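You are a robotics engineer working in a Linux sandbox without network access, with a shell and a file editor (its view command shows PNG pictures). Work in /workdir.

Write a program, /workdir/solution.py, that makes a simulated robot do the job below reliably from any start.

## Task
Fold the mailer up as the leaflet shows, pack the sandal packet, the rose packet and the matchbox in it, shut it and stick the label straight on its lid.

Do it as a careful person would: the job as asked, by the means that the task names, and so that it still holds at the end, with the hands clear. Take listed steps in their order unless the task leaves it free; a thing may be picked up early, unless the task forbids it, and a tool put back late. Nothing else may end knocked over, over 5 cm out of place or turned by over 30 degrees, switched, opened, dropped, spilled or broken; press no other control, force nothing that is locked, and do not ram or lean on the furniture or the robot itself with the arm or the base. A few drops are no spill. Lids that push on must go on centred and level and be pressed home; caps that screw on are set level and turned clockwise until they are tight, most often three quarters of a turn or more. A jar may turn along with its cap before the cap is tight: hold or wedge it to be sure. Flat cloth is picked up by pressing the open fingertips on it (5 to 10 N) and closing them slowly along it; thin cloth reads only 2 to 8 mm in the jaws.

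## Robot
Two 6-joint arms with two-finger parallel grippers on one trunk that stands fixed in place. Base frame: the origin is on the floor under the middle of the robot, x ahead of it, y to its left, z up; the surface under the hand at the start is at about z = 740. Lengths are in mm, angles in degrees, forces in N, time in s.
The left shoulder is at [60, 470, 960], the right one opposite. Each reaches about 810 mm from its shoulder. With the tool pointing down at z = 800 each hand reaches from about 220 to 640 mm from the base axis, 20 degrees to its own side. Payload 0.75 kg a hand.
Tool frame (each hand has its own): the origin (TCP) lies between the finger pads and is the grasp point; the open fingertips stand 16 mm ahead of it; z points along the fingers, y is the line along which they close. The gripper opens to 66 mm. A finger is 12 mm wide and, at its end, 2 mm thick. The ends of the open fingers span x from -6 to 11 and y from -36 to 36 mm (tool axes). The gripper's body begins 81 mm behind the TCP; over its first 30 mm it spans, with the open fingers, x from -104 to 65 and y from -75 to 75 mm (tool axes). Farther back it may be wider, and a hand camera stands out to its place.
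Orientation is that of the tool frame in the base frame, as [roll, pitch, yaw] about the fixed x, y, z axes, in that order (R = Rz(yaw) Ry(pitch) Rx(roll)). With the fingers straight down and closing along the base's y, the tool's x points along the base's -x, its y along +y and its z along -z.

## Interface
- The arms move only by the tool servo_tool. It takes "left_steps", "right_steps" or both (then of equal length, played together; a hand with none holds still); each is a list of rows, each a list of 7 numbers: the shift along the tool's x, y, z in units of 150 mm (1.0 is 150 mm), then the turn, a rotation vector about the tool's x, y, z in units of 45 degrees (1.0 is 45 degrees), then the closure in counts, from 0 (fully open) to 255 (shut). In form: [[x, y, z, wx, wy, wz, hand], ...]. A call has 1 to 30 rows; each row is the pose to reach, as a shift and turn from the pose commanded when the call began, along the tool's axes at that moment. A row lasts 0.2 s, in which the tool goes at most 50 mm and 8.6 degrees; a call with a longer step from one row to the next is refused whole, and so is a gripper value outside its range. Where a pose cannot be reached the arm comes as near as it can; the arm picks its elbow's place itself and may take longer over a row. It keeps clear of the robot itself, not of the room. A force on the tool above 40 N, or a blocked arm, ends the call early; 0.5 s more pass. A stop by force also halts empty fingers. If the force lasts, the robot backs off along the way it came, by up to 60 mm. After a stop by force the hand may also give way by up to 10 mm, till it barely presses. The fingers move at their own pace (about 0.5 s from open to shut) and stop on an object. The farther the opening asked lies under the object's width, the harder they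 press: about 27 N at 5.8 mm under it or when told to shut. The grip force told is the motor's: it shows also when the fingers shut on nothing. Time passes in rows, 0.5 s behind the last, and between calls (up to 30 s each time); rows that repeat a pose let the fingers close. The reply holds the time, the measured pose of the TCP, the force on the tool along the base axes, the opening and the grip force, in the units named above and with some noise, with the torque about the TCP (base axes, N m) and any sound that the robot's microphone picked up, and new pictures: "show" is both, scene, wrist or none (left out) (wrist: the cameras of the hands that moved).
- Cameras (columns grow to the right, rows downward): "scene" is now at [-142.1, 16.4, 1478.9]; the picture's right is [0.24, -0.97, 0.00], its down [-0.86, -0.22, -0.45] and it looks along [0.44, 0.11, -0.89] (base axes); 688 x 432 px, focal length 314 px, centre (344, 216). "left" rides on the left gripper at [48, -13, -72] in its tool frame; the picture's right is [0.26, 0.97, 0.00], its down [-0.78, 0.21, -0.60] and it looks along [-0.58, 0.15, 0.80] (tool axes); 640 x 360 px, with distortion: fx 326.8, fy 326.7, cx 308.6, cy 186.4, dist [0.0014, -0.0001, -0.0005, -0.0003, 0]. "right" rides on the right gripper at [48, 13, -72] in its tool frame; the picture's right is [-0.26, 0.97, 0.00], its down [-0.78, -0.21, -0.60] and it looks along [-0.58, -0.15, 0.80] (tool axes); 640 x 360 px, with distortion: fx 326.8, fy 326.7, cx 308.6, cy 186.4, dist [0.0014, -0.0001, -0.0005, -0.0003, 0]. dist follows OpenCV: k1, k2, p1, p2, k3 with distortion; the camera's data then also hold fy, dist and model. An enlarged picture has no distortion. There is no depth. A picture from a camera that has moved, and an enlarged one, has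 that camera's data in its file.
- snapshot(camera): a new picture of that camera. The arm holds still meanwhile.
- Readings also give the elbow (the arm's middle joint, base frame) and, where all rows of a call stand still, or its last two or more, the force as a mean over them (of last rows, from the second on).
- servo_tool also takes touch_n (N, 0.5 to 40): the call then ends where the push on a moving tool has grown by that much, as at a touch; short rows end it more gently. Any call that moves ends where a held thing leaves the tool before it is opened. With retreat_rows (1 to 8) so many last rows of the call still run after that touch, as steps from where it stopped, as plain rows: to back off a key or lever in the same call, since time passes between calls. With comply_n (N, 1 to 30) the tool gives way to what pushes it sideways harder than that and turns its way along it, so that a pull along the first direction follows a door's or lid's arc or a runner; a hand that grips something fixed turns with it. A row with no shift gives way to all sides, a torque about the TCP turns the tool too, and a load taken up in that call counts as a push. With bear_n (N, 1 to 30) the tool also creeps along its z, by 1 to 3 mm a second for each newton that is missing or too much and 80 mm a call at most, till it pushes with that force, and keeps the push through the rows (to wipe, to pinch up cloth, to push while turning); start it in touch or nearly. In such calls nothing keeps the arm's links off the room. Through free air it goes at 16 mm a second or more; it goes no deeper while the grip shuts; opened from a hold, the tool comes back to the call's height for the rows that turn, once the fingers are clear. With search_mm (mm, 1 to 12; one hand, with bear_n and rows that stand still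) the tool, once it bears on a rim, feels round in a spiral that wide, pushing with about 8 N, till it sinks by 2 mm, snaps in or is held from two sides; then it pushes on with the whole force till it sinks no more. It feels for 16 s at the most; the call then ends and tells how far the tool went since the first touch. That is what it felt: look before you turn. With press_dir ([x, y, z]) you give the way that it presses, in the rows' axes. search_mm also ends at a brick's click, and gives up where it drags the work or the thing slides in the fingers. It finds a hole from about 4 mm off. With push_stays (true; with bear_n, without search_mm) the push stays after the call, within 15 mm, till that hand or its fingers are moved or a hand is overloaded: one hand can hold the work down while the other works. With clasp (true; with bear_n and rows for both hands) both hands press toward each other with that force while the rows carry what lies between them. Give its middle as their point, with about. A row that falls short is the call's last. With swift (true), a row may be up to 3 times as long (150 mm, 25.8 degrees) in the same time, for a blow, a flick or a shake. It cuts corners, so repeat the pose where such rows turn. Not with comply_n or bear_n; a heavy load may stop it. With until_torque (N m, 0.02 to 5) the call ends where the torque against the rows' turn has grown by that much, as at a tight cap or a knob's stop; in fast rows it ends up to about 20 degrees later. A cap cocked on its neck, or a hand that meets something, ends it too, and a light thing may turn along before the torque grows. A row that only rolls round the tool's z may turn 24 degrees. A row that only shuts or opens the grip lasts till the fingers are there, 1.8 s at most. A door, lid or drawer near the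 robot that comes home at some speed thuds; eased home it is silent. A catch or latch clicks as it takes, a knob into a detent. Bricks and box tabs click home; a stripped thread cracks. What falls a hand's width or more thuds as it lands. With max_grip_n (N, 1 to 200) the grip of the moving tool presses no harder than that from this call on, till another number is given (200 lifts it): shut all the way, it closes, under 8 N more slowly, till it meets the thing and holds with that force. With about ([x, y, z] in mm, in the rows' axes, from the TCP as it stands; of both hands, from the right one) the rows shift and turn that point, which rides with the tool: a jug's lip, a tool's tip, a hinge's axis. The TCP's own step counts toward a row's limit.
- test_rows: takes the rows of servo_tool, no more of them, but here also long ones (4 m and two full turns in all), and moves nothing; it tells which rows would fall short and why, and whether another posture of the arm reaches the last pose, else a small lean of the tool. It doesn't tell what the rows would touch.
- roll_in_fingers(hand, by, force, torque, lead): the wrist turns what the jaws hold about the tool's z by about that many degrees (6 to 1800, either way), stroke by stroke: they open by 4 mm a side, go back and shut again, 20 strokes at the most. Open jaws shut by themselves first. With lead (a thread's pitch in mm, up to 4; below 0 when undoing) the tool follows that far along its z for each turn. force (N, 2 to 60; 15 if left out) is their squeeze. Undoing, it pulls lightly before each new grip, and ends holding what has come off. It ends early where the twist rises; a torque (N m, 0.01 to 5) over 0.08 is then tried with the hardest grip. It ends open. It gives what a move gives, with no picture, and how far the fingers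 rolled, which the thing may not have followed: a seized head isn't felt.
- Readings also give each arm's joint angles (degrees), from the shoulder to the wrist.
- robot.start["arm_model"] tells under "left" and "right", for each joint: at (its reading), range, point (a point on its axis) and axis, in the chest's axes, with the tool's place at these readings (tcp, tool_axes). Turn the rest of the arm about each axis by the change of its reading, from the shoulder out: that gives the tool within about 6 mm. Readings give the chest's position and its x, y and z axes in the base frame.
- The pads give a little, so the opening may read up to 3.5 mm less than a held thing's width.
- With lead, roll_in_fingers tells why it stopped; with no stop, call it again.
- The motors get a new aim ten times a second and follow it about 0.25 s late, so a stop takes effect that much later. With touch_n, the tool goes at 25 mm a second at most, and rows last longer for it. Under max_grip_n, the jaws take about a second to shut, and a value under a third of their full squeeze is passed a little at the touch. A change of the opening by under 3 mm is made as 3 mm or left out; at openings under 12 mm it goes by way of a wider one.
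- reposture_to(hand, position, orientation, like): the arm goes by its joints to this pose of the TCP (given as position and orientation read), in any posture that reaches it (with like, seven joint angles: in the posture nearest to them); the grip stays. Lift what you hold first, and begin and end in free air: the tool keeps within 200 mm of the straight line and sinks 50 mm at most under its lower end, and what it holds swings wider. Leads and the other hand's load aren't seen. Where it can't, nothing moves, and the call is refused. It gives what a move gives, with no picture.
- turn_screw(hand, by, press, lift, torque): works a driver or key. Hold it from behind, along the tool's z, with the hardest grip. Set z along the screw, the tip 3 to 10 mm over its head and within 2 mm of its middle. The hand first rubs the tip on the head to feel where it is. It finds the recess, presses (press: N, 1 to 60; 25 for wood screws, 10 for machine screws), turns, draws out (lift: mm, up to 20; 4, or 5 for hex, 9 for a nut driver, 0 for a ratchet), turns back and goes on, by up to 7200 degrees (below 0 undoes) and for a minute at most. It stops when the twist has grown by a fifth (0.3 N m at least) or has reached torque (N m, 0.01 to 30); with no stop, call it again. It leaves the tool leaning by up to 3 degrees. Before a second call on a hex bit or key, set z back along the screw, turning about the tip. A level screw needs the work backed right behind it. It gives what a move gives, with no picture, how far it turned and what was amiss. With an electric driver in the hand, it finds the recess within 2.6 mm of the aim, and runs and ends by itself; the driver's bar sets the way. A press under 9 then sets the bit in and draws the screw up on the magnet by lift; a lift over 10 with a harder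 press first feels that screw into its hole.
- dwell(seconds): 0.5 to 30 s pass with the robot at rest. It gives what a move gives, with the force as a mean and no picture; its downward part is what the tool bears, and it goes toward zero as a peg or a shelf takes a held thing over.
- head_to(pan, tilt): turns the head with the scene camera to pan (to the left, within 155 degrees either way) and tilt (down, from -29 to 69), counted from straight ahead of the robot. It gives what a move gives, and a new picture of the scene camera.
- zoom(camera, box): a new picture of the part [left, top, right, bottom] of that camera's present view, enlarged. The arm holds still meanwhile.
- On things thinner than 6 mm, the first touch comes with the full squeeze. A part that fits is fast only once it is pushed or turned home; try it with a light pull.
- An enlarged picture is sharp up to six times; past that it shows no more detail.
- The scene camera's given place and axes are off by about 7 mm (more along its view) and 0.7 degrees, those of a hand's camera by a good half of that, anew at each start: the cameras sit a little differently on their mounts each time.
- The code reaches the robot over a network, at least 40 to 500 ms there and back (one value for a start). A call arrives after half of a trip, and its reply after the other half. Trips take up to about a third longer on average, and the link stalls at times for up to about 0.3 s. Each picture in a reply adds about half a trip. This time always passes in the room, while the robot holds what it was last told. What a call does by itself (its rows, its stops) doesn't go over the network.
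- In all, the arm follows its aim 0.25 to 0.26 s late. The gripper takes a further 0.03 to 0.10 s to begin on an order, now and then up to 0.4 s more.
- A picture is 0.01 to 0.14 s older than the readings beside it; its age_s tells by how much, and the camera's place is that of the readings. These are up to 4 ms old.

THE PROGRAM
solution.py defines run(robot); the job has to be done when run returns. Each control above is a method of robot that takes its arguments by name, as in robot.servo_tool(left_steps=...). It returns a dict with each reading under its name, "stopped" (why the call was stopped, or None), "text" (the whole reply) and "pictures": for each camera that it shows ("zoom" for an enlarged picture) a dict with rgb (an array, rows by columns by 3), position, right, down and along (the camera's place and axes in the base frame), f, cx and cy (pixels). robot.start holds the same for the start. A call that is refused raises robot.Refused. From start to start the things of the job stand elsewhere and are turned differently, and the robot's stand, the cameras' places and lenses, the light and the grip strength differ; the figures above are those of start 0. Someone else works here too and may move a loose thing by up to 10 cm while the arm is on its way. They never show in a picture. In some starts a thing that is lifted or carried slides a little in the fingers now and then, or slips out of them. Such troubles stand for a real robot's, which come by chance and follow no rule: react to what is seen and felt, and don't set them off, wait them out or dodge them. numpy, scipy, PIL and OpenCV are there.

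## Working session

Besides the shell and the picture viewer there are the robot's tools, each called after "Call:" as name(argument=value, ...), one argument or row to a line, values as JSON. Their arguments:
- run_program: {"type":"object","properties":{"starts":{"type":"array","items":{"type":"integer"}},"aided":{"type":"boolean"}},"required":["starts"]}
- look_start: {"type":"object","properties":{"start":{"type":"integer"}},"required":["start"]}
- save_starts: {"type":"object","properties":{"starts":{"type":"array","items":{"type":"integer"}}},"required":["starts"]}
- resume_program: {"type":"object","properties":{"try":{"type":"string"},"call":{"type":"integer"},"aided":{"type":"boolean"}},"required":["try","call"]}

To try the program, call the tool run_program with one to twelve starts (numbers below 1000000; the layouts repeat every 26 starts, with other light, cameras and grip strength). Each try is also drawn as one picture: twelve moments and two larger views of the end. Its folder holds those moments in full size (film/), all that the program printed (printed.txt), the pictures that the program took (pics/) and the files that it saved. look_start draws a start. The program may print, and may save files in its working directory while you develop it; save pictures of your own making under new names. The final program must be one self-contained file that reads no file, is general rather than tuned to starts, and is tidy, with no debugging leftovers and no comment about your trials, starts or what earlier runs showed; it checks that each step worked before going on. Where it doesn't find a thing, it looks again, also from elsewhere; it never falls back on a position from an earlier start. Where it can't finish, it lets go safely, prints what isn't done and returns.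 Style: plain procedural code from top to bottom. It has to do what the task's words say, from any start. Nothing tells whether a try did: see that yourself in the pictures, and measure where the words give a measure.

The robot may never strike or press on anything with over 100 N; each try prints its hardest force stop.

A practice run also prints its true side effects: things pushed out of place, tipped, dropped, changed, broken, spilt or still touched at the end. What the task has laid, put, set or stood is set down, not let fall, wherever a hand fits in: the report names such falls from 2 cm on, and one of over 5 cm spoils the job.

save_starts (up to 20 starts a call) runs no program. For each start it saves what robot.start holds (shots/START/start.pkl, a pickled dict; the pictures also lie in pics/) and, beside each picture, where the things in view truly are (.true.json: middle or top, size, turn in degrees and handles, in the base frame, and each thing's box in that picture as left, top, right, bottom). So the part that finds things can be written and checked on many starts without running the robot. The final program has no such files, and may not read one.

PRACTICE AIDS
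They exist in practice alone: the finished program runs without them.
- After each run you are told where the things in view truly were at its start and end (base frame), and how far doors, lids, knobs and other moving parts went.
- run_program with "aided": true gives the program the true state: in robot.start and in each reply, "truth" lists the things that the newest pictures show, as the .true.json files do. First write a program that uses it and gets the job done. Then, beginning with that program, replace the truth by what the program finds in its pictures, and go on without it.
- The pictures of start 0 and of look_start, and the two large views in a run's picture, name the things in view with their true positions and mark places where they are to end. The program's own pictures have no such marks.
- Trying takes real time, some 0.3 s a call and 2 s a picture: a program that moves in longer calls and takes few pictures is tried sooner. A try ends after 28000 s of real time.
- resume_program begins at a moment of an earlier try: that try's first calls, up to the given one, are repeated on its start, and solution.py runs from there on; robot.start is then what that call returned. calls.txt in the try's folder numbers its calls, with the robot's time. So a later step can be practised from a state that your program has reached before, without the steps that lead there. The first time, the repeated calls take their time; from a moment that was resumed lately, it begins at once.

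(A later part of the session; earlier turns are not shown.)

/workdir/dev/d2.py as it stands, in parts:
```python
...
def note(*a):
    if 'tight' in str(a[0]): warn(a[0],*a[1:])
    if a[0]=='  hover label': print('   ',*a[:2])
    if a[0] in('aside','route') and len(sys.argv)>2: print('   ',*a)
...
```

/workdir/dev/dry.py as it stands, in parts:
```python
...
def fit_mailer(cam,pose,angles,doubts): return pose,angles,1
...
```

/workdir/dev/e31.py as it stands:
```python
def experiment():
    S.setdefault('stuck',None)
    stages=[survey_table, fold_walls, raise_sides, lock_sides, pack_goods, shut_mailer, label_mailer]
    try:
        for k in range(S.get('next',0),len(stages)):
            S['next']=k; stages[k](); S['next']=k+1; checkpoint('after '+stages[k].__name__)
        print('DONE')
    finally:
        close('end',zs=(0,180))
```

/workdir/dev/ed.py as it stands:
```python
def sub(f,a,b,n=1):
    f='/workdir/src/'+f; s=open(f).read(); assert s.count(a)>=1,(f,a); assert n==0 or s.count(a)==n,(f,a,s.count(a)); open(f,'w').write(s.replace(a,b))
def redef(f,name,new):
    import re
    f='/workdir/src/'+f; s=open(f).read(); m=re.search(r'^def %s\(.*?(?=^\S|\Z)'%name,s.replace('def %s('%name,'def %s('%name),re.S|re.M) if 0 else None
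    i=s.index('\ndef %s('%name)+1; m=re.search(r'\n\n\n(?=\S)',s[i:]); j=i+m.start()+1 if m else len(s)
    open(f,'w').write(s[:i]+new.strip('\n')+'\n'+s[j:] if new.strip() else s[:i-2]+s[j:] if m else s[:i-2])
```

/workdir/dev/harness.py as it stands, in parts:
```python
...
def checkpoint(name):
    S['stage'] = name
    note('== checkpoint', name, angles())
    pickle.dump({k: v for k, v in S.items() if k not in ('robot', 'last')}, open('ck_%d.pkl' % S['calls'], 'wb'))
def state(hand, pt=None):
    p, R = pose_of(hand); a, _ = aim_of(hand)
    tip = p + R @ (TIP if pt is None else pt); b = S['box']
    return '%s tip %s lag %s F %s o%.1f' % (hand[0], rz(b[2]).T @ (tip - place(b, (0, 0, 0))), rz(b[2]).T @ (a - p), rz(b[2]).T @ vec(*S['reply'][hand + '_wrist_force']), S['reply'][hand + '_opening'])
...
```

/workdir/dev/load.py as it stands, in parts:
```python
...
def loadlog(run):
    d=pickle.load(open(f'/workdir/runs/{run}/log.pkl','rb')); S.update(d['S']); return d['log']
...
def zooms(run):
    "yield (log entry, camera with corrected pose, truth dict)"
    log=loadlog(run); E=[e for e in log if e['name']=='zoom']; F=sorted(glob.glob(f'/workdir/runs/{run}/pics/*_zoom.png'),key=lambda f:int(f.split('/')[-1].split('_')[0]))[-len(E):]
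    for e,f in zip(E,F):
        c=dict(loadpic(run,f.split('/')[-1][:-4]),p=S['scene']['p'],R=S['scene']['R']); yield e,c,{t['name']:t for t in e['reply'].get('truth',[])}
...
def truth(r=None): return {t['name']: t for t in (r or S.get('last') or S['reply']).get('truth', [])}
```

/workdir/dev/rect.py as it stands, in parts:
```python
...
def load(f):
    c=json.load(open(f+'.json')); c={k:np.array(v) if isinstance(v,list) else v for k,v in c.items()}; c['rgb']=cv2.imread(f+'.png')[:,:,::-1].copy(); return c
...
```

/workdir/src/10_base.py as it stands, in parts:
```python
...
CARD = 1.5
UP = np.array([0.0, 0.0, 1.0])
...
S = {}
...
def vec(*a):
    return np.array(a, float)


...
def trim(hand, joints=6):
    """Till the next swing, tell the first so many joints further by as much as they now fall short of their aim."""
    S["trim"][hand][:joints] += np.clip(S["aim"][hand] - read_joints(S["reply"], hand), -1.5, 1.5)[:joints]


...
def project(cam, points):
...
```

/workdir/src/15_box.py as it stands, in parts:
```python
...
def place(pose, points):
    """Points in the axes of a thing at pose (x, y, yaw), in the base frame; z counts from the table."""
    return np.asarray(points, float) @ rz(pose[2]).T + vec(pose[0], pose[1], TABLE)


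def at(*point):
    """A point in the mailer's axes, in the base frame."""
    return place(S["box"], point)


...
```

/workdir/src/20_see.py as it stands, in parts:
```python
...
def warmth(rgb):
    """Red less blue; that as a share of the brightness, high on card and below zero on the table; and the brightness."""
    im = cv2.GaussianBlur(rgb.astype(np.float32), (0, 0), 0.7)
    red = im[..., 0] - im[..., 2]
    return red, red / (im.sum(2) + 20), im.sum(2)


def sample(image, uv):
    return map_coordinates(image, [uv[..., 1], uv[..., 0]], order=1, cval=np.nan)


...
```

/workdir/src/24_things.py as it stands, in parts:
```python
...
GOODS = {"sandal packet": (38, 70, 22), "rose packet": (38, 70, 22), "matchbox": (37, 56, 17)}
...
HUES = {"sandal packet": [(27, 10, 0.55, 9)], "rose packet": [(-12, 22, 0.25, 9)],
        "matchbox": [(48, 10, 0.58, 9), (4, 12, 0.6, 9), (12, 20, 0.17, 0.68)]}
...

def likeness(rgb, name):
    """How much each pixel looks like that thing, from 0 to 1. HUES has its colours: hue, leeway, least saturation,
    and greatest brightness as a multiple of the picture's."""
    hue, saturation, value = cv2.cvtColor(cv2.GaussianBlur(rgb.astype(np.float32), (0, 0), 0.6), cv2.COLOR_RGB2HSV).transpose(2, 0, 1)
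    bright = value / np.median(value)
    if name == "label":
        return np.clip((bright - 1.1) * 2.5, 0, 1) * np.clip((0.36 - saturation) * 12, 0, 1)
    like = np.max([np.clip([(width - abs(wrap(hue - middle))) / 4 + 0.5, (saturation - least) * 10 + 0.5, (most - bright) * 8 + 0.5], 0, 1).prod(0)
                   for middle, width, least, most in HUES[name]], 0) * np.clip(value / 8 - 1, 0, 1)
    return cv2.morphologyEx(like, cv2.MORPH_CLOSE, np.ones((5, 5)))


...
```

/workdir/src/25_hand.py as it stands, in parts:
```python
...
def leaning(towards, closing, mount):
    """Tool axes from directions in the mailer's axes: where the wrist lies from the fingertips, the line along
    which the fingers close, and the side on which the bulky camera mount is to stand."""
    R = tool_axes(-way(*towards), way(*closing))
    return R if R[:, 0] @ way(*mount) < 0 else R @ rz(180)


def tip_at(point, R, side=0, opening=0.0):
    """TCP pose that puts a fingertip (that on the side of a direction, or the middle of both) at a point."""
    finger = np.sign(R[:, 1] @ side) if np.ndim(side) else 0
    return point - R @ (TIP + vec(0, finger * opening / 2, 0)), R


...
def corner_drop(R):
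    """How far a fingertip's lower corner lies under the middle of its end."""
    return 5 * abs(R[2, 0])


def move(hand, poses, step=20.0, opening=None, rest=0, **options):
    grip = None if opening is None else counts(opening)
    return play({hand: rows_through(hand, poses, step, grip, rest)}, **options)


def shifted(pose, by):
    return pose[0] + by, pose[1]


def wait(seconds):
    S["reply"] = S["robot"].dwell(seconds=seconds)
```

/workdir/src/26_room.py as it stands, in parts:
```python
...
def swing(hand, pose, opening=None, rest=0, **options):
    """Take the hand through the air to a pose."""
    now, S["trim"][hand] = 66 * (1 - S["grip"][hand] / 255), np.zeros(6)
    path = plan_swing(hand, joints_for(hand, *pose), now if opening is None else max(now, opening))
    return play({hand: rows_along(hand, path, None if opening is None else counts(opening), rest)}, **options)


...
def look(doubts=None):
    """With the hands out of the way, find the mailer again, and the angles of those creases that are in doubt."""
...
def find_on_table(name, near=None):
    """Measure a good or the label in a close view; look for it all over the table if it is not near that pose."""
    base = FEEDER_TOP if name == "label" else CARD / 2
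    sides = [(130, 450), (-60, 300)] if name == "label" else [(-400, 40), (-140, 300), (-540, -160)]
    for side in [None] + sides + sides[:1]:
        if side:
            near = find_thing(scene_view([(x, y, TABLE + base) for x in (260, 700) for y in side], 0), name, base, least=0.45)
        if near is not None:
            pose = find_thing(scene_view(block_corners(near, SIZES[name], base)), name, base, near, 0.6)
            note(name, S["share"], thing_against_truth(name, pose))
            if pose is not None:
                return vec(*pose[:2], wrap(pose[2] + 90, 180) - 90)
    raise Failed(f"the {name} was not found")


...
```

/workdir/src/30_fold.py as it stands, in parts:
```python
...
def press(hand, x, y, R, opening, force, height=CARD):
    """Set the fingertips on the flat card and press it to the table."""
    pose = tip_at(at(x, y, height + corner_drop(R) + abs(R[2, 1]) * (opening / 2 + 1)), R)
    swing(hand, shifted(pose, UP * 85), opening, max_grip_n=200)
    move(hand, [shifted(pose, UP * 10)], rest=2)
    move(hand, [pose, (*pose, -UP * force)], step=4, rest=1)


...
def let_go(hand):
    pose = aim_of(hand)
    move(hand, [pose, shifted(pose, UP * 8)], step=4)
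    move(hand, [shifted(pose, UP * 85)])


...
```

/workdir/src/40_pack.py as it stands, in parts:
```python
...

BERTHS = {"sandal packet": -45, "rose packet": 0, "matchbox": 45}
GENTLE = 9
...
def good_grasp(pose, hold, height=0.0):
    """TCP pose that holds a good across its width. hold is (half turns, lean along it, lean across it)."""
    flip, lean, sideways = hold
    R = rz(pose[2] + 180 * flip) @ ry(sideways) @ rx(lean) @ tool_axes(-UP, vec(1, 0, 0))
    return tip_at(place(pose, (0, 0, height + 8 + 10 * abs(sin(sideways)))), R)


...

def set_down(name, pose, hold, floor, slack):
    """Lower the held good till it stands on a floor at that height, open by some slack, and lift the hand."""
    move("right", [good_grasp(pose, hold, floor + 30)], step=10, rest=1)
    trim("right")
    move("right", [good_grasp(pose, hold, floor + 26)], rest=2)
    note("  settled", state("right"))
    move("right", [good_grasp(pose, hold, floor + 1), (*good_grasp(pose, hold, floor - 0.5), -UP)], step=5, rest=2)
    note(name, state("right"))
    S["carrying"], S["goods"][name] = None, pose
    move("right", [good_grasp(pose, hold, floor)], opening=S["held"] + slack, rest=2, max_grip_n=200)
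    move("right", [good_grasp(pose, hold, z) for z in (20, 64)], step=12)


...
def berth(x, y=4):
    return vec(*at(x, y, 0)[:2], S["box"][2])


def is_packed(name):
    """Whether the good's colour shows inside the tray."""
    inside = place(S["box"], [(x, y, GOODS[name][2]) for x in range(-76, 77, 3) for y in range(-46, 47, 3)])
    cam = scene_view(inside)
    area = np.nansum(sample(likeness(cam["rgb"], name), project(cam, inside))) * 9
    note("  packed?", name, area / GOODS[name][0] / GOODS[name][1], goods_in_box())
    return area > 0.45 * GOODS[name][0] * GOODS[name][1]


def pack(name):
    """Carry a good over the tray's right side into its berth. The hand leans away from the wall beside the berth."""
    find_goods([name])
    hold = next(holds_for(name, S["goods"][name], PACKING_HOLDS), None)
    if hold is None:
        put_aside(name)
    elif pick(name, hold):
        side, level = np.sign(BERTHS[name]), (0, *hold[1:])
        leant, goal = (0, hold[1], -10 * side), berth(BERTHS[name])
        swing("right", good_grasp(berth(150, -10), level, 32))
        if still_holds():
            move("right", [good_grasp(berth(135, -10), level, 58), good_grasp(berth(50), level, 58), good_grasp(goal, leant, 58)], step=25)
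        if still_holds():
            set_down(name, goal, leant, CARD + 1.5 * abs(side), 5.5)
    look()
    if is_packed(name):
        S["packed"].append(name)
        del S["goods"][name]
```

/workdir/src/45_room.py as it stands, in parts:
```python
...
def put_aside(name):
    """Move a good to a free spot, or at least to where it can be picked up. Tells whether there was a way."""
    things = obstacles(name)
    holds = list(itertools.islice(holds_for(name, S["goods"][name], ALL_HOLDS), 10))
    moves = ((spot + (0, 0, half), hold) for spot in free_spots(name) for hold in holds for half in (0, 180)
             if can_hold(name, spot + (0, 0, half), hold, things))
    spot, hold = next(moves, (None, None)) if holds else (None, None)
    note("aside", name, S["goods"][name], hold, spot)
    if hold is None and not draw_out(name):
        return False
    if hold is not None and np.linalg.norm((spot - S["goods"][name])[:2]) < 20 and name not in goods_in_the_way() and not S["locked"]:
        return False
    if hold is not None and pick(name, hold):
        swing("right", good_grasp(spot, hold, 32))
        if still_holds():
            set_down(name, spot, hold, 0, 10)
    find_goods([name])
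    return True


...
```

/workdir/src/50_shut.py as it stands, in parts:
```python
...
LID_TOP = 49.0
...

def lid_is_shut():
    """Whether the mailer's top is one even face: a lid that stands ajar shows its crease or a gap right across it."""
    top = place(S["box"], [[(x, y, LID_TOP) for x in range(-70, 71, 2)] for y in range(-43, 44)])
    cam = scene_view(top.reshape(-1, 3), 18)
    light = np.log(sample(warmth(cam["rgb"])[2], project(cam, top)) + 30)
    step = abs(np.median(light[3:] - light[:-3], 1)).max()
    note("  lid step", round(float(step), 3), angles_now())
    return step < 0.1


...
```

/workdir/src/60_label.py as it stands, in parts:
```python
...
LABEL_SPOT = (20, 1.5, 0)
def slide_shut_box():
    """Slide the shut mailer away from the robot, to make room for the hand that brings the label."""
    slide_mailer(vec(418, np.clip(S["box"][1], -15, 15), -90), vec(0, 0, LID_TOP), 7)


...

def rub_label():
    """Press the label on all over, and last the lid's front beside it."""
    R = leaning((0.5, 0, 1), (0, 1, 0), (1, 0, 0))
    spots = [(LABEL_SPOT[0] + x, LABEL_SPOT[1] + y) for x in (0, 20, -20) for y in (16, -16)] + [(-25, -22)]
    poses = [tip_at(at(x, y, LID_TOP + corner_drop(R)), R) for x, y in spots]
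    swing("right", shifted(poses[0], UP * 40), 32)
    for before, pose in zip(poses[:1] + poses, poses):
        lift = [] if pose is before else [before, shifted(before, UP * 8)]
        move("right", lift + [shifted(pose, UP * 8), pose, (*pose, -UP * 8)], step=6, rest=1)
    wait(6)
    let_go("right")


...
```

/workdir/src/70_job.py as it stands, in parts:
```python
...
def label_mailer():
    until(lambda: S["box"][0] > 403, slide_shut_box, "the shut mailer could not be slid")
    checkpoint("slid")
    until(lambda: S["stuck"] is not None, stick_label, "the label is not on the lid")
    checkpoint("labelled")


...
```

```bash
cd /workdir && cat src/22_track.py src/15_box.py
```

```text
# ---------------------------------------------------------------- the mailer in a picture

def list_rims():
    """Points round all panels: each one's panel, place in the flat blank, way outward, and whether it is on a cut."""
    rows = []
    for k, (name, (_, _, _, outline)) in enumerate(PANELS.items()):
        creases = [panel[1:3] for other, panel in PANELS.items() if name in (other, panel[0]) and panel[0]]
        for p, n in zip(*edge_samples(np.array(outline, float), 5.0, 7.0)):
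            rows.append((k, *p[:2], CARD / 2, *n, all(abs((p[:2] - spot) @ out) > 1 for spot, out in creases)))
    rows = np.array(rows)
    return rows[:, 0].astype(int), rows[:, 1:4], rows[:, 4:7], rows[:, 7] > 0


def map_panels():
    chart = np.full((400, 400), 255, np.uint8)
    for k, (_, _, _, outline) in enumerate(PANELS.values()):
        cv2.fillPoly(chart, [np.round(np.array(outline) + (200, 120)).astype(np.int32)], k)
    return chart


RIM_PANEL, RIM_POINTS, RIM_OUTWARD, RIM_CUT = list_rims()
PANEL_CHART = map_panels()
GRID = np.argwhere(PANEL_CHART[::7, ::7] < 255) * 7
FLAT_PANEL = np.r_[RIM_PANEL, PANEL_CHART[GRID[:, 0], GRID[:, 1]]]
FLAT = np.r_[RIM_POINTS, np.c_[GRID[:, ::-1] - (200, 120), np.zeros(len(GRID))]]


def panel_frames(pose, angles):
    """The turns and shifts that take each panel's points from the flat blank to the base frame."""
    frames = {"floor": (rz(pose[2]), vec(pose[0], pose[1], TABLE))}
    for name, (parent, crease, out, _) in list(PANELS.items())[1:]:
        pivot, M = vec(*crease, CARD / 2), turn(vec(out[1], -out[0], 0) * angles[name])
        frames[name] = frames[parent][0] @ M, frames[parent][0] @ (pivot - M @ pivot) + frames[parent][1]
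    return np.array([f[0] for f in frames.values()]), np.array([f[1] for f in frames.values()])


def carried(frames, panels, points):
    return np.einsum("nij,nj->ni", frames[0][panels], points) + frames[1][panels]


def mailer_mask(cam, frames):
    mask = np.zeros(cam["rgb"].shape[:2], np.uint8)
    for (_, _, _, outline), M, shift in zip(PANELS.values(), *frames):
        for z in (0, CARD):
            corners = project(cam, np.c_[outline, np.full(len(outline), z)] @ M.T + shift)
            cv2.fillPoly(mask, [np.round(corners * 16).astype(np.int32)], 1, shift=4)
    return cv2.morphologyEx(mask, cv2.MORPH_CLOSE, np.ones((7, 7), np.uint8))


def hidden_by_mailer(cam, frames, points):
    hidden = np.zeros(len(points), bool)
    for k, (M, shift) in enumerate(zip(*frames)):
        eye, ends = (cam["p"] - shift) @ M - UP * CARD / 2, (points - shift) @ M - UP * CARD / 2
        crossing = eye + (ends - eye) * (eye[2] / (eye[2] - ends[:, 2:] + 1e-9))
        u, v = np.clip(crossing[:, :2] + (200, 120), 0, 399).astype(int).T
        hidden |= (ends[:, 2] * np.sign(eye[2]) < -1) & (PANEL_CHART[v, u] == k)
    return hidden


def in_view(cam, uv):
    """Which pixels lie in the picture and are not covered by an arm."""
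    inside = np.all((uv > 4) & (uv < vec(*cam["rgb"].shape[1::-1]) - 5), 1)
    for centres, radii in cam.get("arms", ()):
        sizes = cam["f"] * radii / ((centres - cam["p"]) @ cam["R"][:, 2])
        inside &= np.all(np.linalg.norm(uv[:, None] - project(cam, centres), axis=2) > sizes + 3, 1)
    return inside


def rim_normals(cam, frames):
    """The rim points' pixels, the rims' normals there, and whether a rim is seen from the side well enough."""
    uv = project(cam, carried(frames, RIM_PANEL, RIM_POINTS))
    along = project(cam, carried(frames, RIM_PANEL, RIM_POINTS + np.cross(RIM_OUTWARD, UP))) - uv
    length = np.linalg.norm(along, axis=1, keepdims=True)
    return uv, along[:, ::-1] * (1, -1) / (length + 1e-9), length[:, 0] > 0.3 * np.median(length)


def outline_marks(cam, frames, images, reach):
    """Points on the mailer's outline: their panels, places in the flat blank, normals, where they were found, and if."""
    uv, normals, clear = rim_normals(cam, frames)
    thick = ((project(cam, carried(frames, RIM_PANEL, RIM_POINTS + UP * CARD / 2)) - uv) * normals).sum(1)
    mask = mailer_mask(cam, frames).astype(float)
    ahead, behind = (sample(mask, uv + sign * normals * (abs(thick)[:, None] + 2.5)) for sign in (1, -1))
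    keep, sign = (abs(behind - ahead) > 0.9) & clear & in_view(cam, uv), np.sign(behind - ahead)
    points, normals = (RIM_POINTS + np.outer(np.sign(thick) * sign, UP) * CARD / 2)[keep], (normals * sign[:, None])[keep]
    found, ok = card_edges(images, project(cam, carried(frames, RIM_PANEL[keep], points)), normals, reach)
    return RIM_PANEL[keep], points, normals, found, ok


def flute_marks(cam, frames, images, reach):
    """The same for cut edges that face the camera, which the pattern of their flutes tells from shadows."""
    uv, normals, clear = rim_normals(cam, frames)
    points = carried(frames, RIM_PANEL, RIM_POINTS)
    facing = ((carried(frames, RIM_PANEL, RIM_POINTS + RIM_OUTWARD) - points) * (cam["p"] - points)).sum(1)
    keep = RIM_CUT & clear & (facing > 0.6 * np.linalg.norm(cam["p"] - points, axis=1)) & ~hidden_by_mailer(cam, frames, points)
    keep &= in_view(cam, uv)
    uv, normals, offsets = uv[keep], normals[keep], np.arange(-reach, reach + 0.01, 0.5)
    line = uv[:, None] + offsets[None, :, None] * normals[:, None]
    patch = sample(cam["rgb"][..., 0].astype(np.float32), line[:, :, None] + np.arange(-6, 7)[:, None] * (normals[:, ::-1] * (1, -1))[:, None, None])
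    ripple = np.median(abs(patch[..., 4:] - 2 * patch[..., 2:-2] + patch[..., :-4]), 2) / (patch.mean(2) + 30)
    shift, strength = strongest(np.nan_to_num(ripple * (sample(images[1], line) > 0.08)), offsets)
    return RIM_PANEL[keep], RIM_POINTS[keep], normals, uv + shift[:, None] * normals, strength > 0.15


def fit_mailer(cam, pose, angles, doubts, reaches=(24, 12, 6, 3)):
    """The mailer's pose, and the angles of the creases named in doubts (each with its spread), that fit its edges.
    Also the share of its outline that was found where it should be."""
    images, names = warmth(cam["rgb"]), list(doubts)
    start = np.r_[pose, [angles[name] for name in names]]
    x, spread, share = start, np.r_[30, 30, 10, list(doubts.values())], 0.0

    def frames_of(x):
        return panel_frames(x, {**angles, **dict(zip(names, x[3:]))})

    for reach in reaches:
        outline, flutes = (marks(cam, frames_of(x), images, reach) for marks in (outline_marks, flute_marks))
        panels, points, normals, found = (np.concatenate([a[outline[4]], b[flutes[4]]]) for a, b in zip(outline[:4], flutes))
        if outline[4].sum() < 20:
            return pose, angles, 0.0

        def misfit(x):
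            return np.r_[((project(cam, carried(frames_of(x), panels, points)) - found) * normals).sum(1), (x - start) / spread * 2]

        def loss(z):
            return np.where(np.arange(len(z)) < len(panels), [np.log1p(z), 1 / (1 + z), -1 / (1 + z)**2], [z, z * 0 + 1, z * 0])

        fit = least_squares(misfit, x, loss=loss, f_scale=max(0.8, reach / 4), xtol=1e-4, max_nfev=15)
        x, share = fit.x, (abs(fit.fun[:outline[4].sum()]) < 1.5).sum() / len(outline[4])
    return x[:3], {**angles, **dict(zip(names, x[3:]))}, share * all((-15 < x[3:]) & (x[3:] < 140))


def search_mailer(cam):
    """Rough pose of the mailer, folded as last seen, and how well the picture bears it out (0 to 1)."""
    pitch, x0, y0, size = 4.0, 60, -460, 72
    share = warmth(from_above(cam, (x0, 900), (y0, 560), pitch, TABLE))[1]
    votes = ((share > 0.09) & (share < 0.36)).astype(np.float32) - (share < -0.02)
    best = (-1, None)
    for yaw in range(-180, 180, 3):
        shape = np.zeros((2 * size + 1, 2 * size + 1), np.uint8)
        for (_, _, _, outline), M, shift in zip(PANELS.values(), *panel_frames(vec(*S["box"][:2], yaw), S["angles"])):
            rays = np.c_[outline, np.zeros(len(outline))] @ M.T + shift - cam["p"]
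            shadow = cam["p"][:2] + rays[:, :2] * (TABLE - cam["p"][2]) / rays[:, 2:]
            cv2.fillPoly(shape, [np.round(((shadow - S["box"][:2]) / pitch + size) * 16).astype(np.int32)], 1, shift=4)
        band = cv2.dilate(shape, np.ones((9, 9), np.uint8)) - shape
        kernel = (shape / shape.sum() - band / band.sum()).astype(np.float32) / 2
        _, score, _, (u, v) = cv2.minMaxLoc(cv2.filter2D(votes, -1, kernel, borderType=cv2.BORDER_CONSTANT))
        if score > best[0]:
            best = (score, vec(x0 + u * pitch, y0 + v * pitch, yaw))
    return best[1], best[0]


# ---------------------------------------------------------------- the mailer's shape
# Its own axes: x to its right, y from the front wall towards the lid, z up; the origin is its floor's middle.
# Each panel has a parent, a point on its crease, the way it sticks out from there, and its outline, all in the flat blank.

def mirrored(half):
    return half + [(-x, y) for x, y in half[::-1]]


def list_panels():
    notch = [(-9, -92), (-4, -88.5), (4, -88.5), (9, -92)]
    panels = {
        "floor": (None, (0, 0), (0, 1), mirrored([(85.7, -51), (85.7, 51)])),
        "front": ("floor", (0, -51), (0, -1), mirrored([(11.2, -99), (83.3, -99), (83.3, -51)]) + notch),
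        "back": ("floor", (0, 51), (0, 1), mirrored([(83.3, 51), (83.3, 99)])),
        "lid": ("back", (0, 99), (0, 1), mirrored([(78, 99), (78, 198)])),
        "tuck": ("lid", (0, 198), (0, 1), mirrored([(73, 198), (73, 223), (71.6, 232.4), (65.3, 239.3), (55, 241.3)]))}
    ear = [(83.3, 52.5), (127, 53.3), (130.3, 57), (130.3, 82), (105.5, 96), (83.3, 97.5)]
    inner = [(138.7, -49.4), (184.9, -46.3), (184.9, -9.5), (187.8, -9), (187.8, 9), (184.9, 9.5), (184.9, 46.3), (138.7, 49.4)]
    wing = [(78, 99), (80.3, 98.9), (90.7, 102.9), (100.8, 112.3), (109.5, 125.6), (117.5, 143), (117.5, 180.5), (78, 194)]
    for hand, s in SIDE.items():
        for name, parent, crease, outline in (
                ("front ear", "front", 83.3, [(x, -y) for x, y in ear[::-1]]), ("back ear", "back", 83.3, ear),
                ("outer", "floor", 85.7, [(85.7, -52), (133.8, -52), (133.8, 52), (85.7, 52)]),
                ("top", hand + " outer", 133.8, [(133.8, -49.4), (138.7, -49.4), (138.7, 49.4), (133.8, 49.4)]),
                ("inner", hand + " top", 138.7, inner), ("wing", "lid", 78, wing)):
            panels[hand + " " + name] = (parent, (-s * crease, 0), (-s, 0), [(-s * x, y) for x, y in outline[::-s]])
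    return panels


PANELS = list_panels()


def folded(name, angles, points):
    """Where points of a panel, given in the flat blank, lie in the mailer's axes with the creases at these angles."""
    points = np.asarray(points, float)
    while name != "floor":
        parent, crease, out, _ = PANELS[name]
        pivot = vec(*crease, CARD / 2)
        points = (points - pivot) @ turn(np.cross(vec(*out, 0), UP) * angles.get(name, 0.0)).T + pivot
        name = parent
    return points


def place(pose, points):
    """Points in the axes of a thing at pose (x, y, yaw), in the base frame; z counts from the table."""
    return np.asarray(points, float) @ rz(pose[2]).T + vec(pose[0], pose[1], TABLE)


def at(*point):
    """A point in the mailer's axes, in the base frame."""
    return place(S["box"], point)


def way(*direction):
    """A direction in the mailer's axes, in the base frame."""
    return rz(S["box"][2]) @ vec(*direction)
```

```bash
cd /workdir && cat > dev/t_lid.py <<'E'
exec(open('/workdir/dev/load.py').read())
import re
for d in sorted(glob.glob('/workdir/runs/075_start*'))+sorted(glob.glob('/workdir/runs/074_start*')):
    run=d.split('/')[-1]; N=open(d+'/notes.txt').read(); m=re.search(r'\[(\d+)\] == checkpoint shut',N)
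    if not m: continue
    looks={int(a):vec(*map(float,b.split())) for a,b in re.findall(r'\[(\d+)\] look [\d.]+ \[([^]]*)\]',N) if int(a)>=int(m[1])-2}
    log=loadlog(run); lid={}; v=None
    for e in log:
        t=truth(e['reply']).get('mailer lid')
        if t: v=t['now']
        lid[e['n']]=v
    out=[]
    for e,c,T in zooms(run):
        if e['n'] in looks:
            A=dict(S['angles'],lid=89,tuck=90)
            pose,a,sh=fit_mailer(c,looks[e['n']],A,{'front':1.5,'back':1.5,'lid':4})
            out.append('%.1f/%.1f(%.2f)'%(a['lid'],lid[e['n']],sh))
    print(run,*out)
E
python3 dev/t_lid.py
cat > dev/t_pk.py <<'E'
exec(open('/workdir/dev/load.py').read())
import re
R={}
HUES['matchbox']=HUES['matchbox'][:2]
for d in sorted(glob.glob('/workdir/runs/07[345]_start*')):
    run=d.split('/')[-1]; N=open(d+'/notes.txt').read()
    P={int(a) for a in re.findall(r'\[(\d+)\]   packed\?',N)}
    for e,c,T in zooms(run):
        if e['n'] in P:
            for name in GOODS:
                if name not in T: continue
                inside = place(e['box'], [(x, y, GOODS[name][2]) for x in range(-76, 77, 3) for y in range(-46, 47, 3)])
                area = np.nansum(sample(likeness(c["rgb"], name), project(c, inside))) * 9/GOODS[name][0]/GOODS[name][1]
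                R.setdefault((name,bool(np.linalg.norm(vec(*T[name]['centre'][:2])-e['box'][:2])<80)),[]).append(area)
for k,v in sorted(R.items()): print(k,len(v),np.sort(v)[[0,1,2,-3,-2,-1]] if len(v)>2 else v)
E
python3 dev/t_pk.py
```

```text
075_start18 88.6/91.0(1.00) 88.8/89.7(1.00) 88.8/91.2(1.00)
075_start23 88.7/90.9(1.00) 88.8/89.8(1.00) 88.8/91.1(1.00)
075_start26 88.7/91.1(1.00) 88.8/91.5(1.00) 88.8/91.0(1.00)
075_start29 88.7/90.8(1.00) 88.8/83.7(1.00) 88.7/91.1(0.99)
075_start30 88.8/90.9(1.00) 88.8/91.5(1.00) 88.8/91.2(1.00)
075_start31 88.8/90.8(0.96) 88.8/85.4(1.00) 88.8/91.0(0.99)
075_start34 88.7/90.4(1.00) 88.8/88.0(1.00) 88.8/90.5(1.00)
075_start35 88.6/90.9(1.00) 88.8/84.9(1.00) 88.8/91.1(1.00)
075_start38 88.7/91.1(1.00) 88.8/91.5(1.00) 88.8/91.2(1.00)
075_start39 88.7/90.9(1.00) 88.9/91.5(1.00) 88.9/91.2(1.00)
075_start40 88.7/91.1(1.00) 88.8/91.5(1.00) 88.8/91.0(1.00)
075_start42 88.7/90.9(1.00) 88.8/87.6(1.00) 88.8/91.1(0.99)
074_start1 88.7/90.9(1.00) 88.9/88.4(1.00) 88.8/91.2(1.00)
074_start10 88.7/90.9(1.00) 88.8/89.9(1.00) 88.8/91.1(1.00)
074_start11 88.7/90.9(1.00) 88.8/91.5(1.00) 88.8/91.2(1.00)
074_start19 88.7/90.9(1.00) 88.8/88.0(1.00) 88.8/89.0(1.00)
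074_start2 88.7/91.0(1.00) 88.9/91.5(1.00) 88.9/91.5(1.00)
074_start21 88.7/91.0(1.00) 88.8/90.2(1.00) 88.9/91.4(1.00)
074_start22 88.7/90.9(1.00) 88.8/88.6(1.00) 88.8/90.7(1.00)
074_start6 88.8/90.9(1.00) 88.8/91.5(1.00) 88.8/91.5(1.00)
074_start7 88.7/90.9(1.00) 88.8/89.7(1.00) 88.8/91.2(1.00)
('matchbox', False) 72 [0.   0.   0.   0.06 0.07 0.07]
('matchbox', True) 23 [1.11 1.12 1.14 1.3  1.3  1.32]
('rose packet', False) 36 [0. 0. 0. 0. 0. 0.]
('rose packet', True) 59 [0.99 0.99 0.99 1.17 1.19 1.19]
('sandal packet', False) 8 [0.02 0.02 0.02 0.31 0.32 0.33]
('sandal packet', True) 87 [1.07 1.12 1.14 1.65 1.66 1.67]
```

```bash
cd /workdir && cat > dev/t_lid2.py <<'E'
exec(open('/workdir/dev/load.py').read())
import re
tiles=[]
for d in sorted(glob.glob('/workdir/runs/075_start*'))+sorted(glob.glob('/workdir/runs/074_start*')):
    run=d.split('/')[-1]; N=open(d+'/notes.txt').read(); m=re.search(r'\[(\d+)\] == checkpoint shut',N)
    if not m: continue
    looks={int(a):vec(*map(float,b.split())) for a,b in re.findall(r'\[(\d+)\] look [\d.]+ \[([^]]*)\]',N) if int(a)>=int(m[1])-2}
    log=loadlog(run); lid={}; v=None
    for e in log:
        t=truth(e['reply']).get('mailer lid')
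        if t: v=t['now']
        lid[e['n']]=v
    out=[]
    for k,(e,c,T) in enumerate((e,c,T) for e,c,T in zooms(run) if e['n'] in looks):
        ys=np.arange(-66,-25,0.5)
        top=place(looks[e['n']],[[(x,y,LID_TOP) for x in range(-70,-25,1)] for y in ys])
        light=np.log(sample(warmth(c['rgb'])[2],project(c,top))+30)
        step=np.median(light[4:]-light[:-4],1)
        out.append('%.1f:%.1f(%.2f)'%(lid[e['n']],ys[2:-2][step.argmax()],step.max()))
        if run[-2:] in('29','34','38') and k<2:
            tiles.append(cv2.resize(c['rgb'],(520,390)))
    print(run,*out)
cv2.imwrite('/tmp/lids.png',np.vstack([np.hstack(tiles[k::2]) for k in (0,1)])[:,:,::-1])
E
python3 dev/t_lid2.py
```

```text
075_start18 91.0:-51.0(0.39) 89.7:-50.5(0.51) 91.2:-50.0(0.41)
075_start23 90.9:-50.0(0.24) 89.8:-50.5(0.40) 91.1:-50.0(0.21)
075_start26 91.1:-51.0(0.39) 91.5:-50.0(0.35) 91.0:-51.0(0.49)
075_start29 90.8:-51.0(0.36) 83.7:-50.5(0.65) 91.1:-50.0(0.43)
075_start30 90.9:-50.5(0.31) 91.5:-50.5(0.27) 91.2:-50.5(0.34)
075_start31 90.8:-51.0(0.38) 85.4:-50.5(0.67) 91.0:-50.0(0.40)
075_start34 90.4:-50.5(0.36) 88.0:-48.5(0.35) 90.5:-50.0(0.33)
075_start35 90.9:-51.0(0.42) 84.9:-50.5(0.65) 91.1:-50.0(0.40)
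075_start38 91.1:-50.0(0.28) 91.5:-50.0(0.32) 91.2:-50.0(0.32)
075_start39 90.9:-50.0(0.27) 91.5:-50.5(0.34) 91.2:-50.5(0.29)
075_start40 91.1:-50.0(0.28) 91.5:-50.5(0.30) 91.0:-50.0(0.26)
075_start42 90.9:-51.0(0.35) 87.6:-50.5(0.43) 91.1:-51.0(0.32)
074_start1 90.9:-51.0(0.41) 88.4:-50.0(0.45) 91.2:-50.0(0.40)
074_start10 90.9:-50.5(0.35) 89.9:-51.0(0.52) 91.1:-50.5(0.42)
074_start11 90.9:-51.0(0.29) 91.5:-50.0(0.30) 91.2:-50.0(0.29)
074_start19 90.9:-51.0(0.39) 88.0:-50.5(0.38) 89.0:-50.0(0.56)
074_start2 91.0:-51.0(0.33) 91.5:-51.0(0.31) 91.5:-50.0(0.30)
074_start21 91.0:-50.0(0.30) 90.2:-51.0(0.50) 91.4:-50.0(0.33)
074_start22 90.9:-50.0(0.34) 88.6:-49.5(0.51) 90.7:-50.0(0.35)
074_start6 90.9:-50.5(0.32) 91.5:-50.0(0.32) 91.5:-50.0(0.31)
074_start7 90.9:-51.0(0.50) 89.7:-51.0(0.59) 91.2:-50.5(0.37)
```

View /tmp/lids.png

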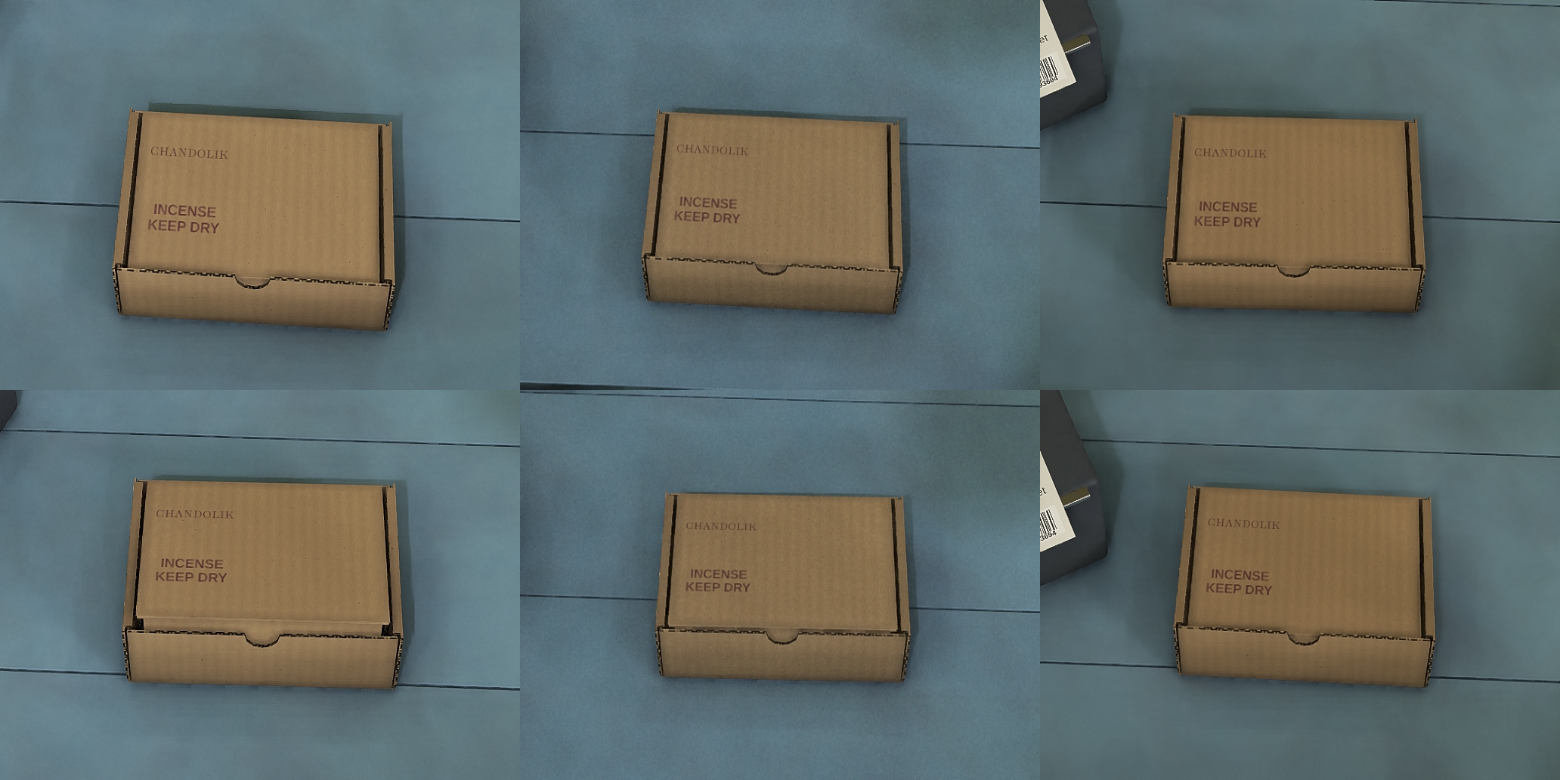

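```bash
cd /workdir && sed -i 's/ys=np.arange(-66,-25,0.5)/ys=np.arange(-47.5,-25,0.5)/; s/step=np.median(light\[4:\]-light\[:-4\],1)/step=abs(np.median(light[4:]-light[:-4],1))/' dev/t_lid2.py && python3 dev/t_lid2.py
```

```text
075_start18 91.0:-27.0(0.17) 89.7:-44.5(0.03) 91.2:-27.0(0.18)
075_start23 90.9:-27.0(0.11) 89.8:-46.5(0.03) 91.1:-27.0(0.12)
075_start26 91.1:-27.0(0.14) 91.5:-26.5(0.15) 91.0:-27.0(0.15)
075_start29 90.8:-27.0(0.18) 83.7:-41.5(0.07) 91.1:-27.0(0.16)
075_start30 90.9:-27.5(0.14) 91.5:-27.0(0.14) 91.2:-27.0(0.16)
075_start31 90.8:-27.0(0.18) 85.4:-45.5(0.08) 91.0:-27.0(0.17)
075_start34 90.4:-26.5(0.12) 88.0:-44.5(0.03) 90.5:-26.5(0.14)
075_start35 90.9:-27.0(0.14) 84.9:-44.5(0.08) 91.1:-27.0(0.19)
075_start38 91.1:-27.0(0.14) 91.5:-27.0(0.14) 91.2:-27.0(0.14)
075_start39 90.9:-27.0(0.17) 91.5:-27.0(0.13) 91.2:-27.0(0.15)
075_start40 91.1:-27.0(0.12) 91.5:-27.0(0.12) 91.0:-27.0(0.11)
075_start42 90.9:-27.0(0.19) 87.6:-46.0(0.05) 91.1:-27.0(0.17)
074_start1 90.9:-27.0(0.16) 88.4:-45.0(0.03) 91.2:-27.0(0.20)
074_start10 90.9:-27.0(0.18) 89.9:-26.5(0.03) 91.1:-27.0(0.16)
074_start11 90.9:-27.0(0.14) 91.5:-27.0(0.14) 91.2:-27.0(0.16)
074_start19 90.9:-27.0(0.18) 88.0:-46.5(0.03) 89.0:-46.5(0.03)
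074_start2 91.0:-27.0(0.19) 91.5:-27.0(0.15) 91.5:-27.0(0.16)
074_start21 91.0:-27.0(0.18) 90.2:-26.5(0.06) 91.4:-27.0(0.16)
074_start22 90.9:-27.0(0.16) 88.6:-44.5(0.03) 90.7:-26.5(0.14)
074_start6 90.9:-27.0(0.17) 91.5:-27.0(0.16) 91.5:-27.0(0.14)
074_start7 90.9:-27.0(0.18) 89.7:-45.5(0.03) 91.2:-27.0(0.20)
```

```bash
cd /workdir && python3 - <<'E'
exec(open('/workdir/dev/ed.py').read())
sub('24_things.py','''def likeness(rgb, name):
    """How much each pixel looks like that thing, from 0 to 1. HUES has its colours: hue, leeway, least saturation,
    and greatest brightness as a multiple of the picture's."""''','''def likeness(rgb, name, dark=True):
    """How much each pixel looks like that thing, from 0 to 1. HUES has its colours: hue, leeway, least saturation,
    and greatest brightness as a multiple of the picture's. The dark ones, which shaded card shares, can be left out."""''')
sub('24_things.py','for middle, width, least, most in HUES[name]], 0)','for middle, width, least, most in HUES[name] if dark or most > 1], 0)')
sub('40_pack.py','likeness(cam["rgb"], name), project','likeness(cam["rgb"], name, dark=False), project')
sub('40_pack.py','return area > 0.45 *','return area > 0.55 *')
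sub('40_pack.py','BERTHS = {"sandal packet": -45, "rose packet": 0, "matchbox": 45}','''# Across the tray: where a good is lowered, where it is then moved to along the floor, and by how much the hand leans.
BERTHS = {"sandal packet": (-44, -45, 10), "rose packet": (10, -5, 0), "matchbox": (47.5, 45, -10)}''')
redef('40_pack.py','set_down','''
def set_down(name, poses, hold, floor, slack):
    """Lower the held good at the first pose to just over a floor at that height, move it to the last, and leave it there."""
    move("right", [good_grasp(poses[0], hold, floor + 30)], step=10, rest=1)
    trim("right")
    move("right", [good_grasp(poses[0], hold, floor + 26)], rest=2)
    note("  settled", state("right"))
    move("right", [good_grasp(poses[0], hold, floor + 3)], step=5, rest=1)
    note("  low", state("right"))
    pose = poses[-1]
    move("right", [good_grasp(pose, hold, floor + 2), (*good_grasp(pose, hold, floor - 0.5), -UP)], step=4, rest=2)
    note(name, state("right"))
    S["carrying"], S["goods"][name] = None, pose
    move("right", [good_grasp(pose, hold, floor)], opening=S["held"] + slack, rest=2, max_grip_n=200)
    move("right", [good_grasp(pose, hold, z) for z in (20, 64)], step=12)
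''')
sub('45_room.py','set_down(name, spot, hold, 0, 10)','set_down(name, [spot], hold, 0, 10)')
sub('40_pack.py','''        side, level = np.sign(BERTHS[name]), (0, *hold[1:])
        leant, goal = (0, hold[1], -10 * side), berth(BERTHS[name])
''','''        first, last, sideways = BERTHS[name]
        level, leant = (0, hold[1], 0), (0, hold[1], sideways)
''')
sub('40_pack.py','good_grasp(goal, leant, 58)]','good_grasp(berth(first), leant, 58)]')
sub('40_pack.py','set_down(name, goal, leant, CARD + 1.5 * abs(side), 5.5)','set_down(name, [berth(first), berth(last)], leant, CARD + 0.15 * abs(sideways), 5)')
sub('26_room.py','for x in (260, 700) for y in side]','for x in (260, 750) for y in side]')
sub('60_label.py','vec(0, 0, LID_TOP), 7)','vec(0, -14, LID_TOP), 7)')
redef('60_label.py','rub_label','''
def rub_label():
    """Press the label on all over."""
    R = leaning((0.5, 0, 1), (0, 1, 0), (1, 0, 0))
    spots = [tip_at(at(LABEL_SPOT[0] + x, LABEL_SPOT[1] + y, LID_TOP + corner_drop(R)), R) for y in (-16, 16) for x in (0, 20, -20)]
    swing("right", shifted(spots[0], UP * 40), 32)
    for spot in spots:
        move("right", [shifted(spot, UP * 20), spot, (*spot, -UP * 8), (*spot, -UP * 8), spot, shifted(spot, UP * 20)], step=6)
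    let_go("right")
''')
sub('60_label.py','''        rub_label()
        look()
''','''        rub_label()
        press_lid_home()
''')
sub('50_shut.py','''def lid_is_shut():''','''def press_lid_home():
    press("right", -25, -22, leaning((0.5, 0, 1), (0, 1, 0), (1, 0, 0)), 32, 8, LID_TOP)
    wait(6)
    let_go("right")
    look()


def lid_is_shut():''')
sub('70_job.py','''    checkpoint("slid")
''','''    press_lid_home()
    checkpoint("slid")
''')
E
grep -n "checkpoint after lock_sides" runs/075_start42/notes.txt runs/075_start26/notes.txt runs/075_start23/notes.txt; cat dev/build.py; python3 dev/build.py dev/e31.py && python3 dev/d2.py "[0,3,16]"
```

```text
runs/075_start42/notes.txt:100:[295] == checkpoint after lock_sides [370, -14, 741] y-90 t0 
runs/075_start26/notes.txt:104:[307] == checkpoint after lock_sides [373, -9, 741] y-92 t0 wR=0
runs/075_start23/notes.txt:97:[284] == checkpoint after lock_sides [365, -29, 741] y-84 t0 wR=0
import sys,glob,os
# build.py exp.py [run call]
src=''.join(open(f).read() for f in sorted(glob.glob('/workdir/src/*.py')))
res=None
if len(sys.argv)>2:
    res=f'/workdir/runs/{sys.argv[2]}/ck_{sys.argv[3]}.pkl'; assert os.path.exists(res),res
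open('/workdir/solution.py','w').write(src+open('/workdir/dev/harness.py').read()+open('/workdir/dev/common.py').read()+f'\nRESUME={res!r}\n'+open(sys.argv[1]).read())
compile(open('/workdir/solution.py').read(),'s','exec')
0
   work [352. -12. -90.] 16 {'rows': 312, 'calls': 38} 2
  pick<pack<pack_goods right clutter 2.1
      hover label (1, 35, 0)
  take_label<stick_label<label_mailer left clutter -1.1
3
   work [352. -12. -90.] 19 {'rows': 271, 'calls': 37} 2
      hover label (1, 35, -5)
  take_label<stick_label<label_mailer left clutter -1.7
16
   work [349. -12. -90.] 16 {'rows': 270, 'calls': 37} 2
      hover label (1, 35, 0)
  take_label<stick_label<label_mailer left clutter -1.1
```

```bash
cd /workdir && python3 dev/build.py dev/e31.py 075_start42 295 && echo ok
```

```text
ok
```

Call:
resume_program(
  try="075_start42",
  call=295,
  aided=true,
)

```text
start 42: the program ran to its end; ended at 1236 s after 176 calls; force stops 0; side effects: none; picture: runs/076_start42/film.png
truly, at the start (base frame, mm): mailer middle [355.0, -1.0, 741.0], turned -90.0 degrees; sandal packet middle [400.0, -175.0, 753.0], turned 66.0 degrees; mailer inside top [359.0, -1.0, 742.0], turned -90.0 degrees; rose packet middle [493.0, -201.0, 751.0], turned 85.0 degrees; matchbox middle [536.0, -114.0, 750.0], turned -117.0 degrees; label middle [435.0, 296.0, 815.0], turned -66.0 degrees; mailer left outer wall middle [355.0, 109.0, 741.0], turned to -0.0 degrees (shut 90.0, open 0.0); mailer left wall top middle [355.0, 136.0, 741.0], turned to -0.0 degrees (shut 90.0, open 0.0); mailer left front ear middle [281.0, 104.0, 741.0], turned to -0.0 degrees (shut 90.0, open 0.0); mailer left inner wall middle [354.0, 161.0, 741.0], turned to -0.0 degrees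 (shut 90.0, open 0.0); mailer left back ear middle [428.0, 105.0, 741.0], turned to 0.0 degrees (shut 90.0, open 0.0); mailer front wall middle [281.0, -1.0, 741.0], turned to -0.0 degrees (shut 90.0, open 0.0); mailer back wall middle [431.0, 0.0, 741.0], turned to 0.0 degrees (shut 90.0, open 0.0); mailer left lid wing middle [506.0, 95.0, 741.0], turned to 0.0 degrees (shut 90.0, open 0.0); mailer right inner wall middle [357.0, -163.0, 741.0], turned to -0.0 degrees (shut 90.0, open 0.0); mailer right wall top middle [356.0, -137.0, 741.0], turned to -0.0 degrees (shut 90.0, open 0.0)
truly, at the end (base frame, mm): label middle [426.0, -16.0, 789.0], turned -88.0 degrees; purple pot middle [280.0, -386.0, 762.0], turned -90.0 degrees; red pot middle [280.0, -462.0, 762.0], turned -90.0 degrees; green pot middle [280.0, -310.0, 762.0], turned -90.0 degrees; yellow pot middle [280.0, -538.0, 762.0], turned -90.0 degrees; short divider middle [465.0, -381.0, 761.0], turned 0.0 degrees; short divider middle [465.0, -345.0, 761.0], turned 0.0 degrees; label feeder middle [474.0, 314.0, 777.0], turned -66.0 degrees; long divider middle [465.0, -309.0, 761.0], turned 0.0 degrees; gift box middle [465.0, -540.0, 777.0], turned -90.0 degrees; brass burner middle [345.0, -660.0, 768.0], turned -90.0 degrees; mailer left wall top middle [420.0, 86.0, 789.0], turned to 87.4 degrees (shut 90.0, open 0.0); mailer right wall top middle [424.0, -82.0, 789.0], turned to 87.4 degrees (shut 90.0, open 0.0); mailer left outer wall middle [420.0, 88.0, 765.0], turned to 89.4 degrees (shut 90.0, open 0.0); mailer left inner wall middle [420.0, 83.0, 766.0], turned to 91.7 degrees (shut 90.0, open 0.0); mailer left lid wing middle [419.0, 79.0, 769.0], turned to 91.5 degrees (shut 90.0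, open 0.0)
truly, parts that move: mailer left outer wall turns from 90 (shut) to 0 (open) degrees: -0 at the start, -0.6 to 96 on the way, 89.4 at the end; mailer left wall top turns from 90 (shut) to 0 (open) degrees: -0 at the start, -0.1 to 95.9 on the way, 87.4 at the end; mailer left front ear turns from 90 (shut) to 0 (open) degrees: -0 at the start, -0 to 139.8 on the way, 89.4 at the end; mailer left inner wall turns from 90 (shut) to 0 (open) degrees: -0 at the start, -0.1 to 106.4 on the way, 91.7 at the end; mailer left back ear turns from 90 (shut) to 0 (open) degrees: 0 at the start, 0 to 148.6 on the way, 89.4 at the end; mailer front wall turns from 90 (shut) to 0 (open) degrees: -0 at the start, -6.8 to 133.9 on the way, 89.2 at the end; mailer back wall turns from 90 (shut) to 0 (open) degrees: 0 at the start, 0 to 101.3 on the way, 91.3 at the end; mailer left lid wing turns from 90 (shut) to 0 (open) degrees: 0 at the start, 0 to 154.5 on the way, 91.5 at the end
DONE
```

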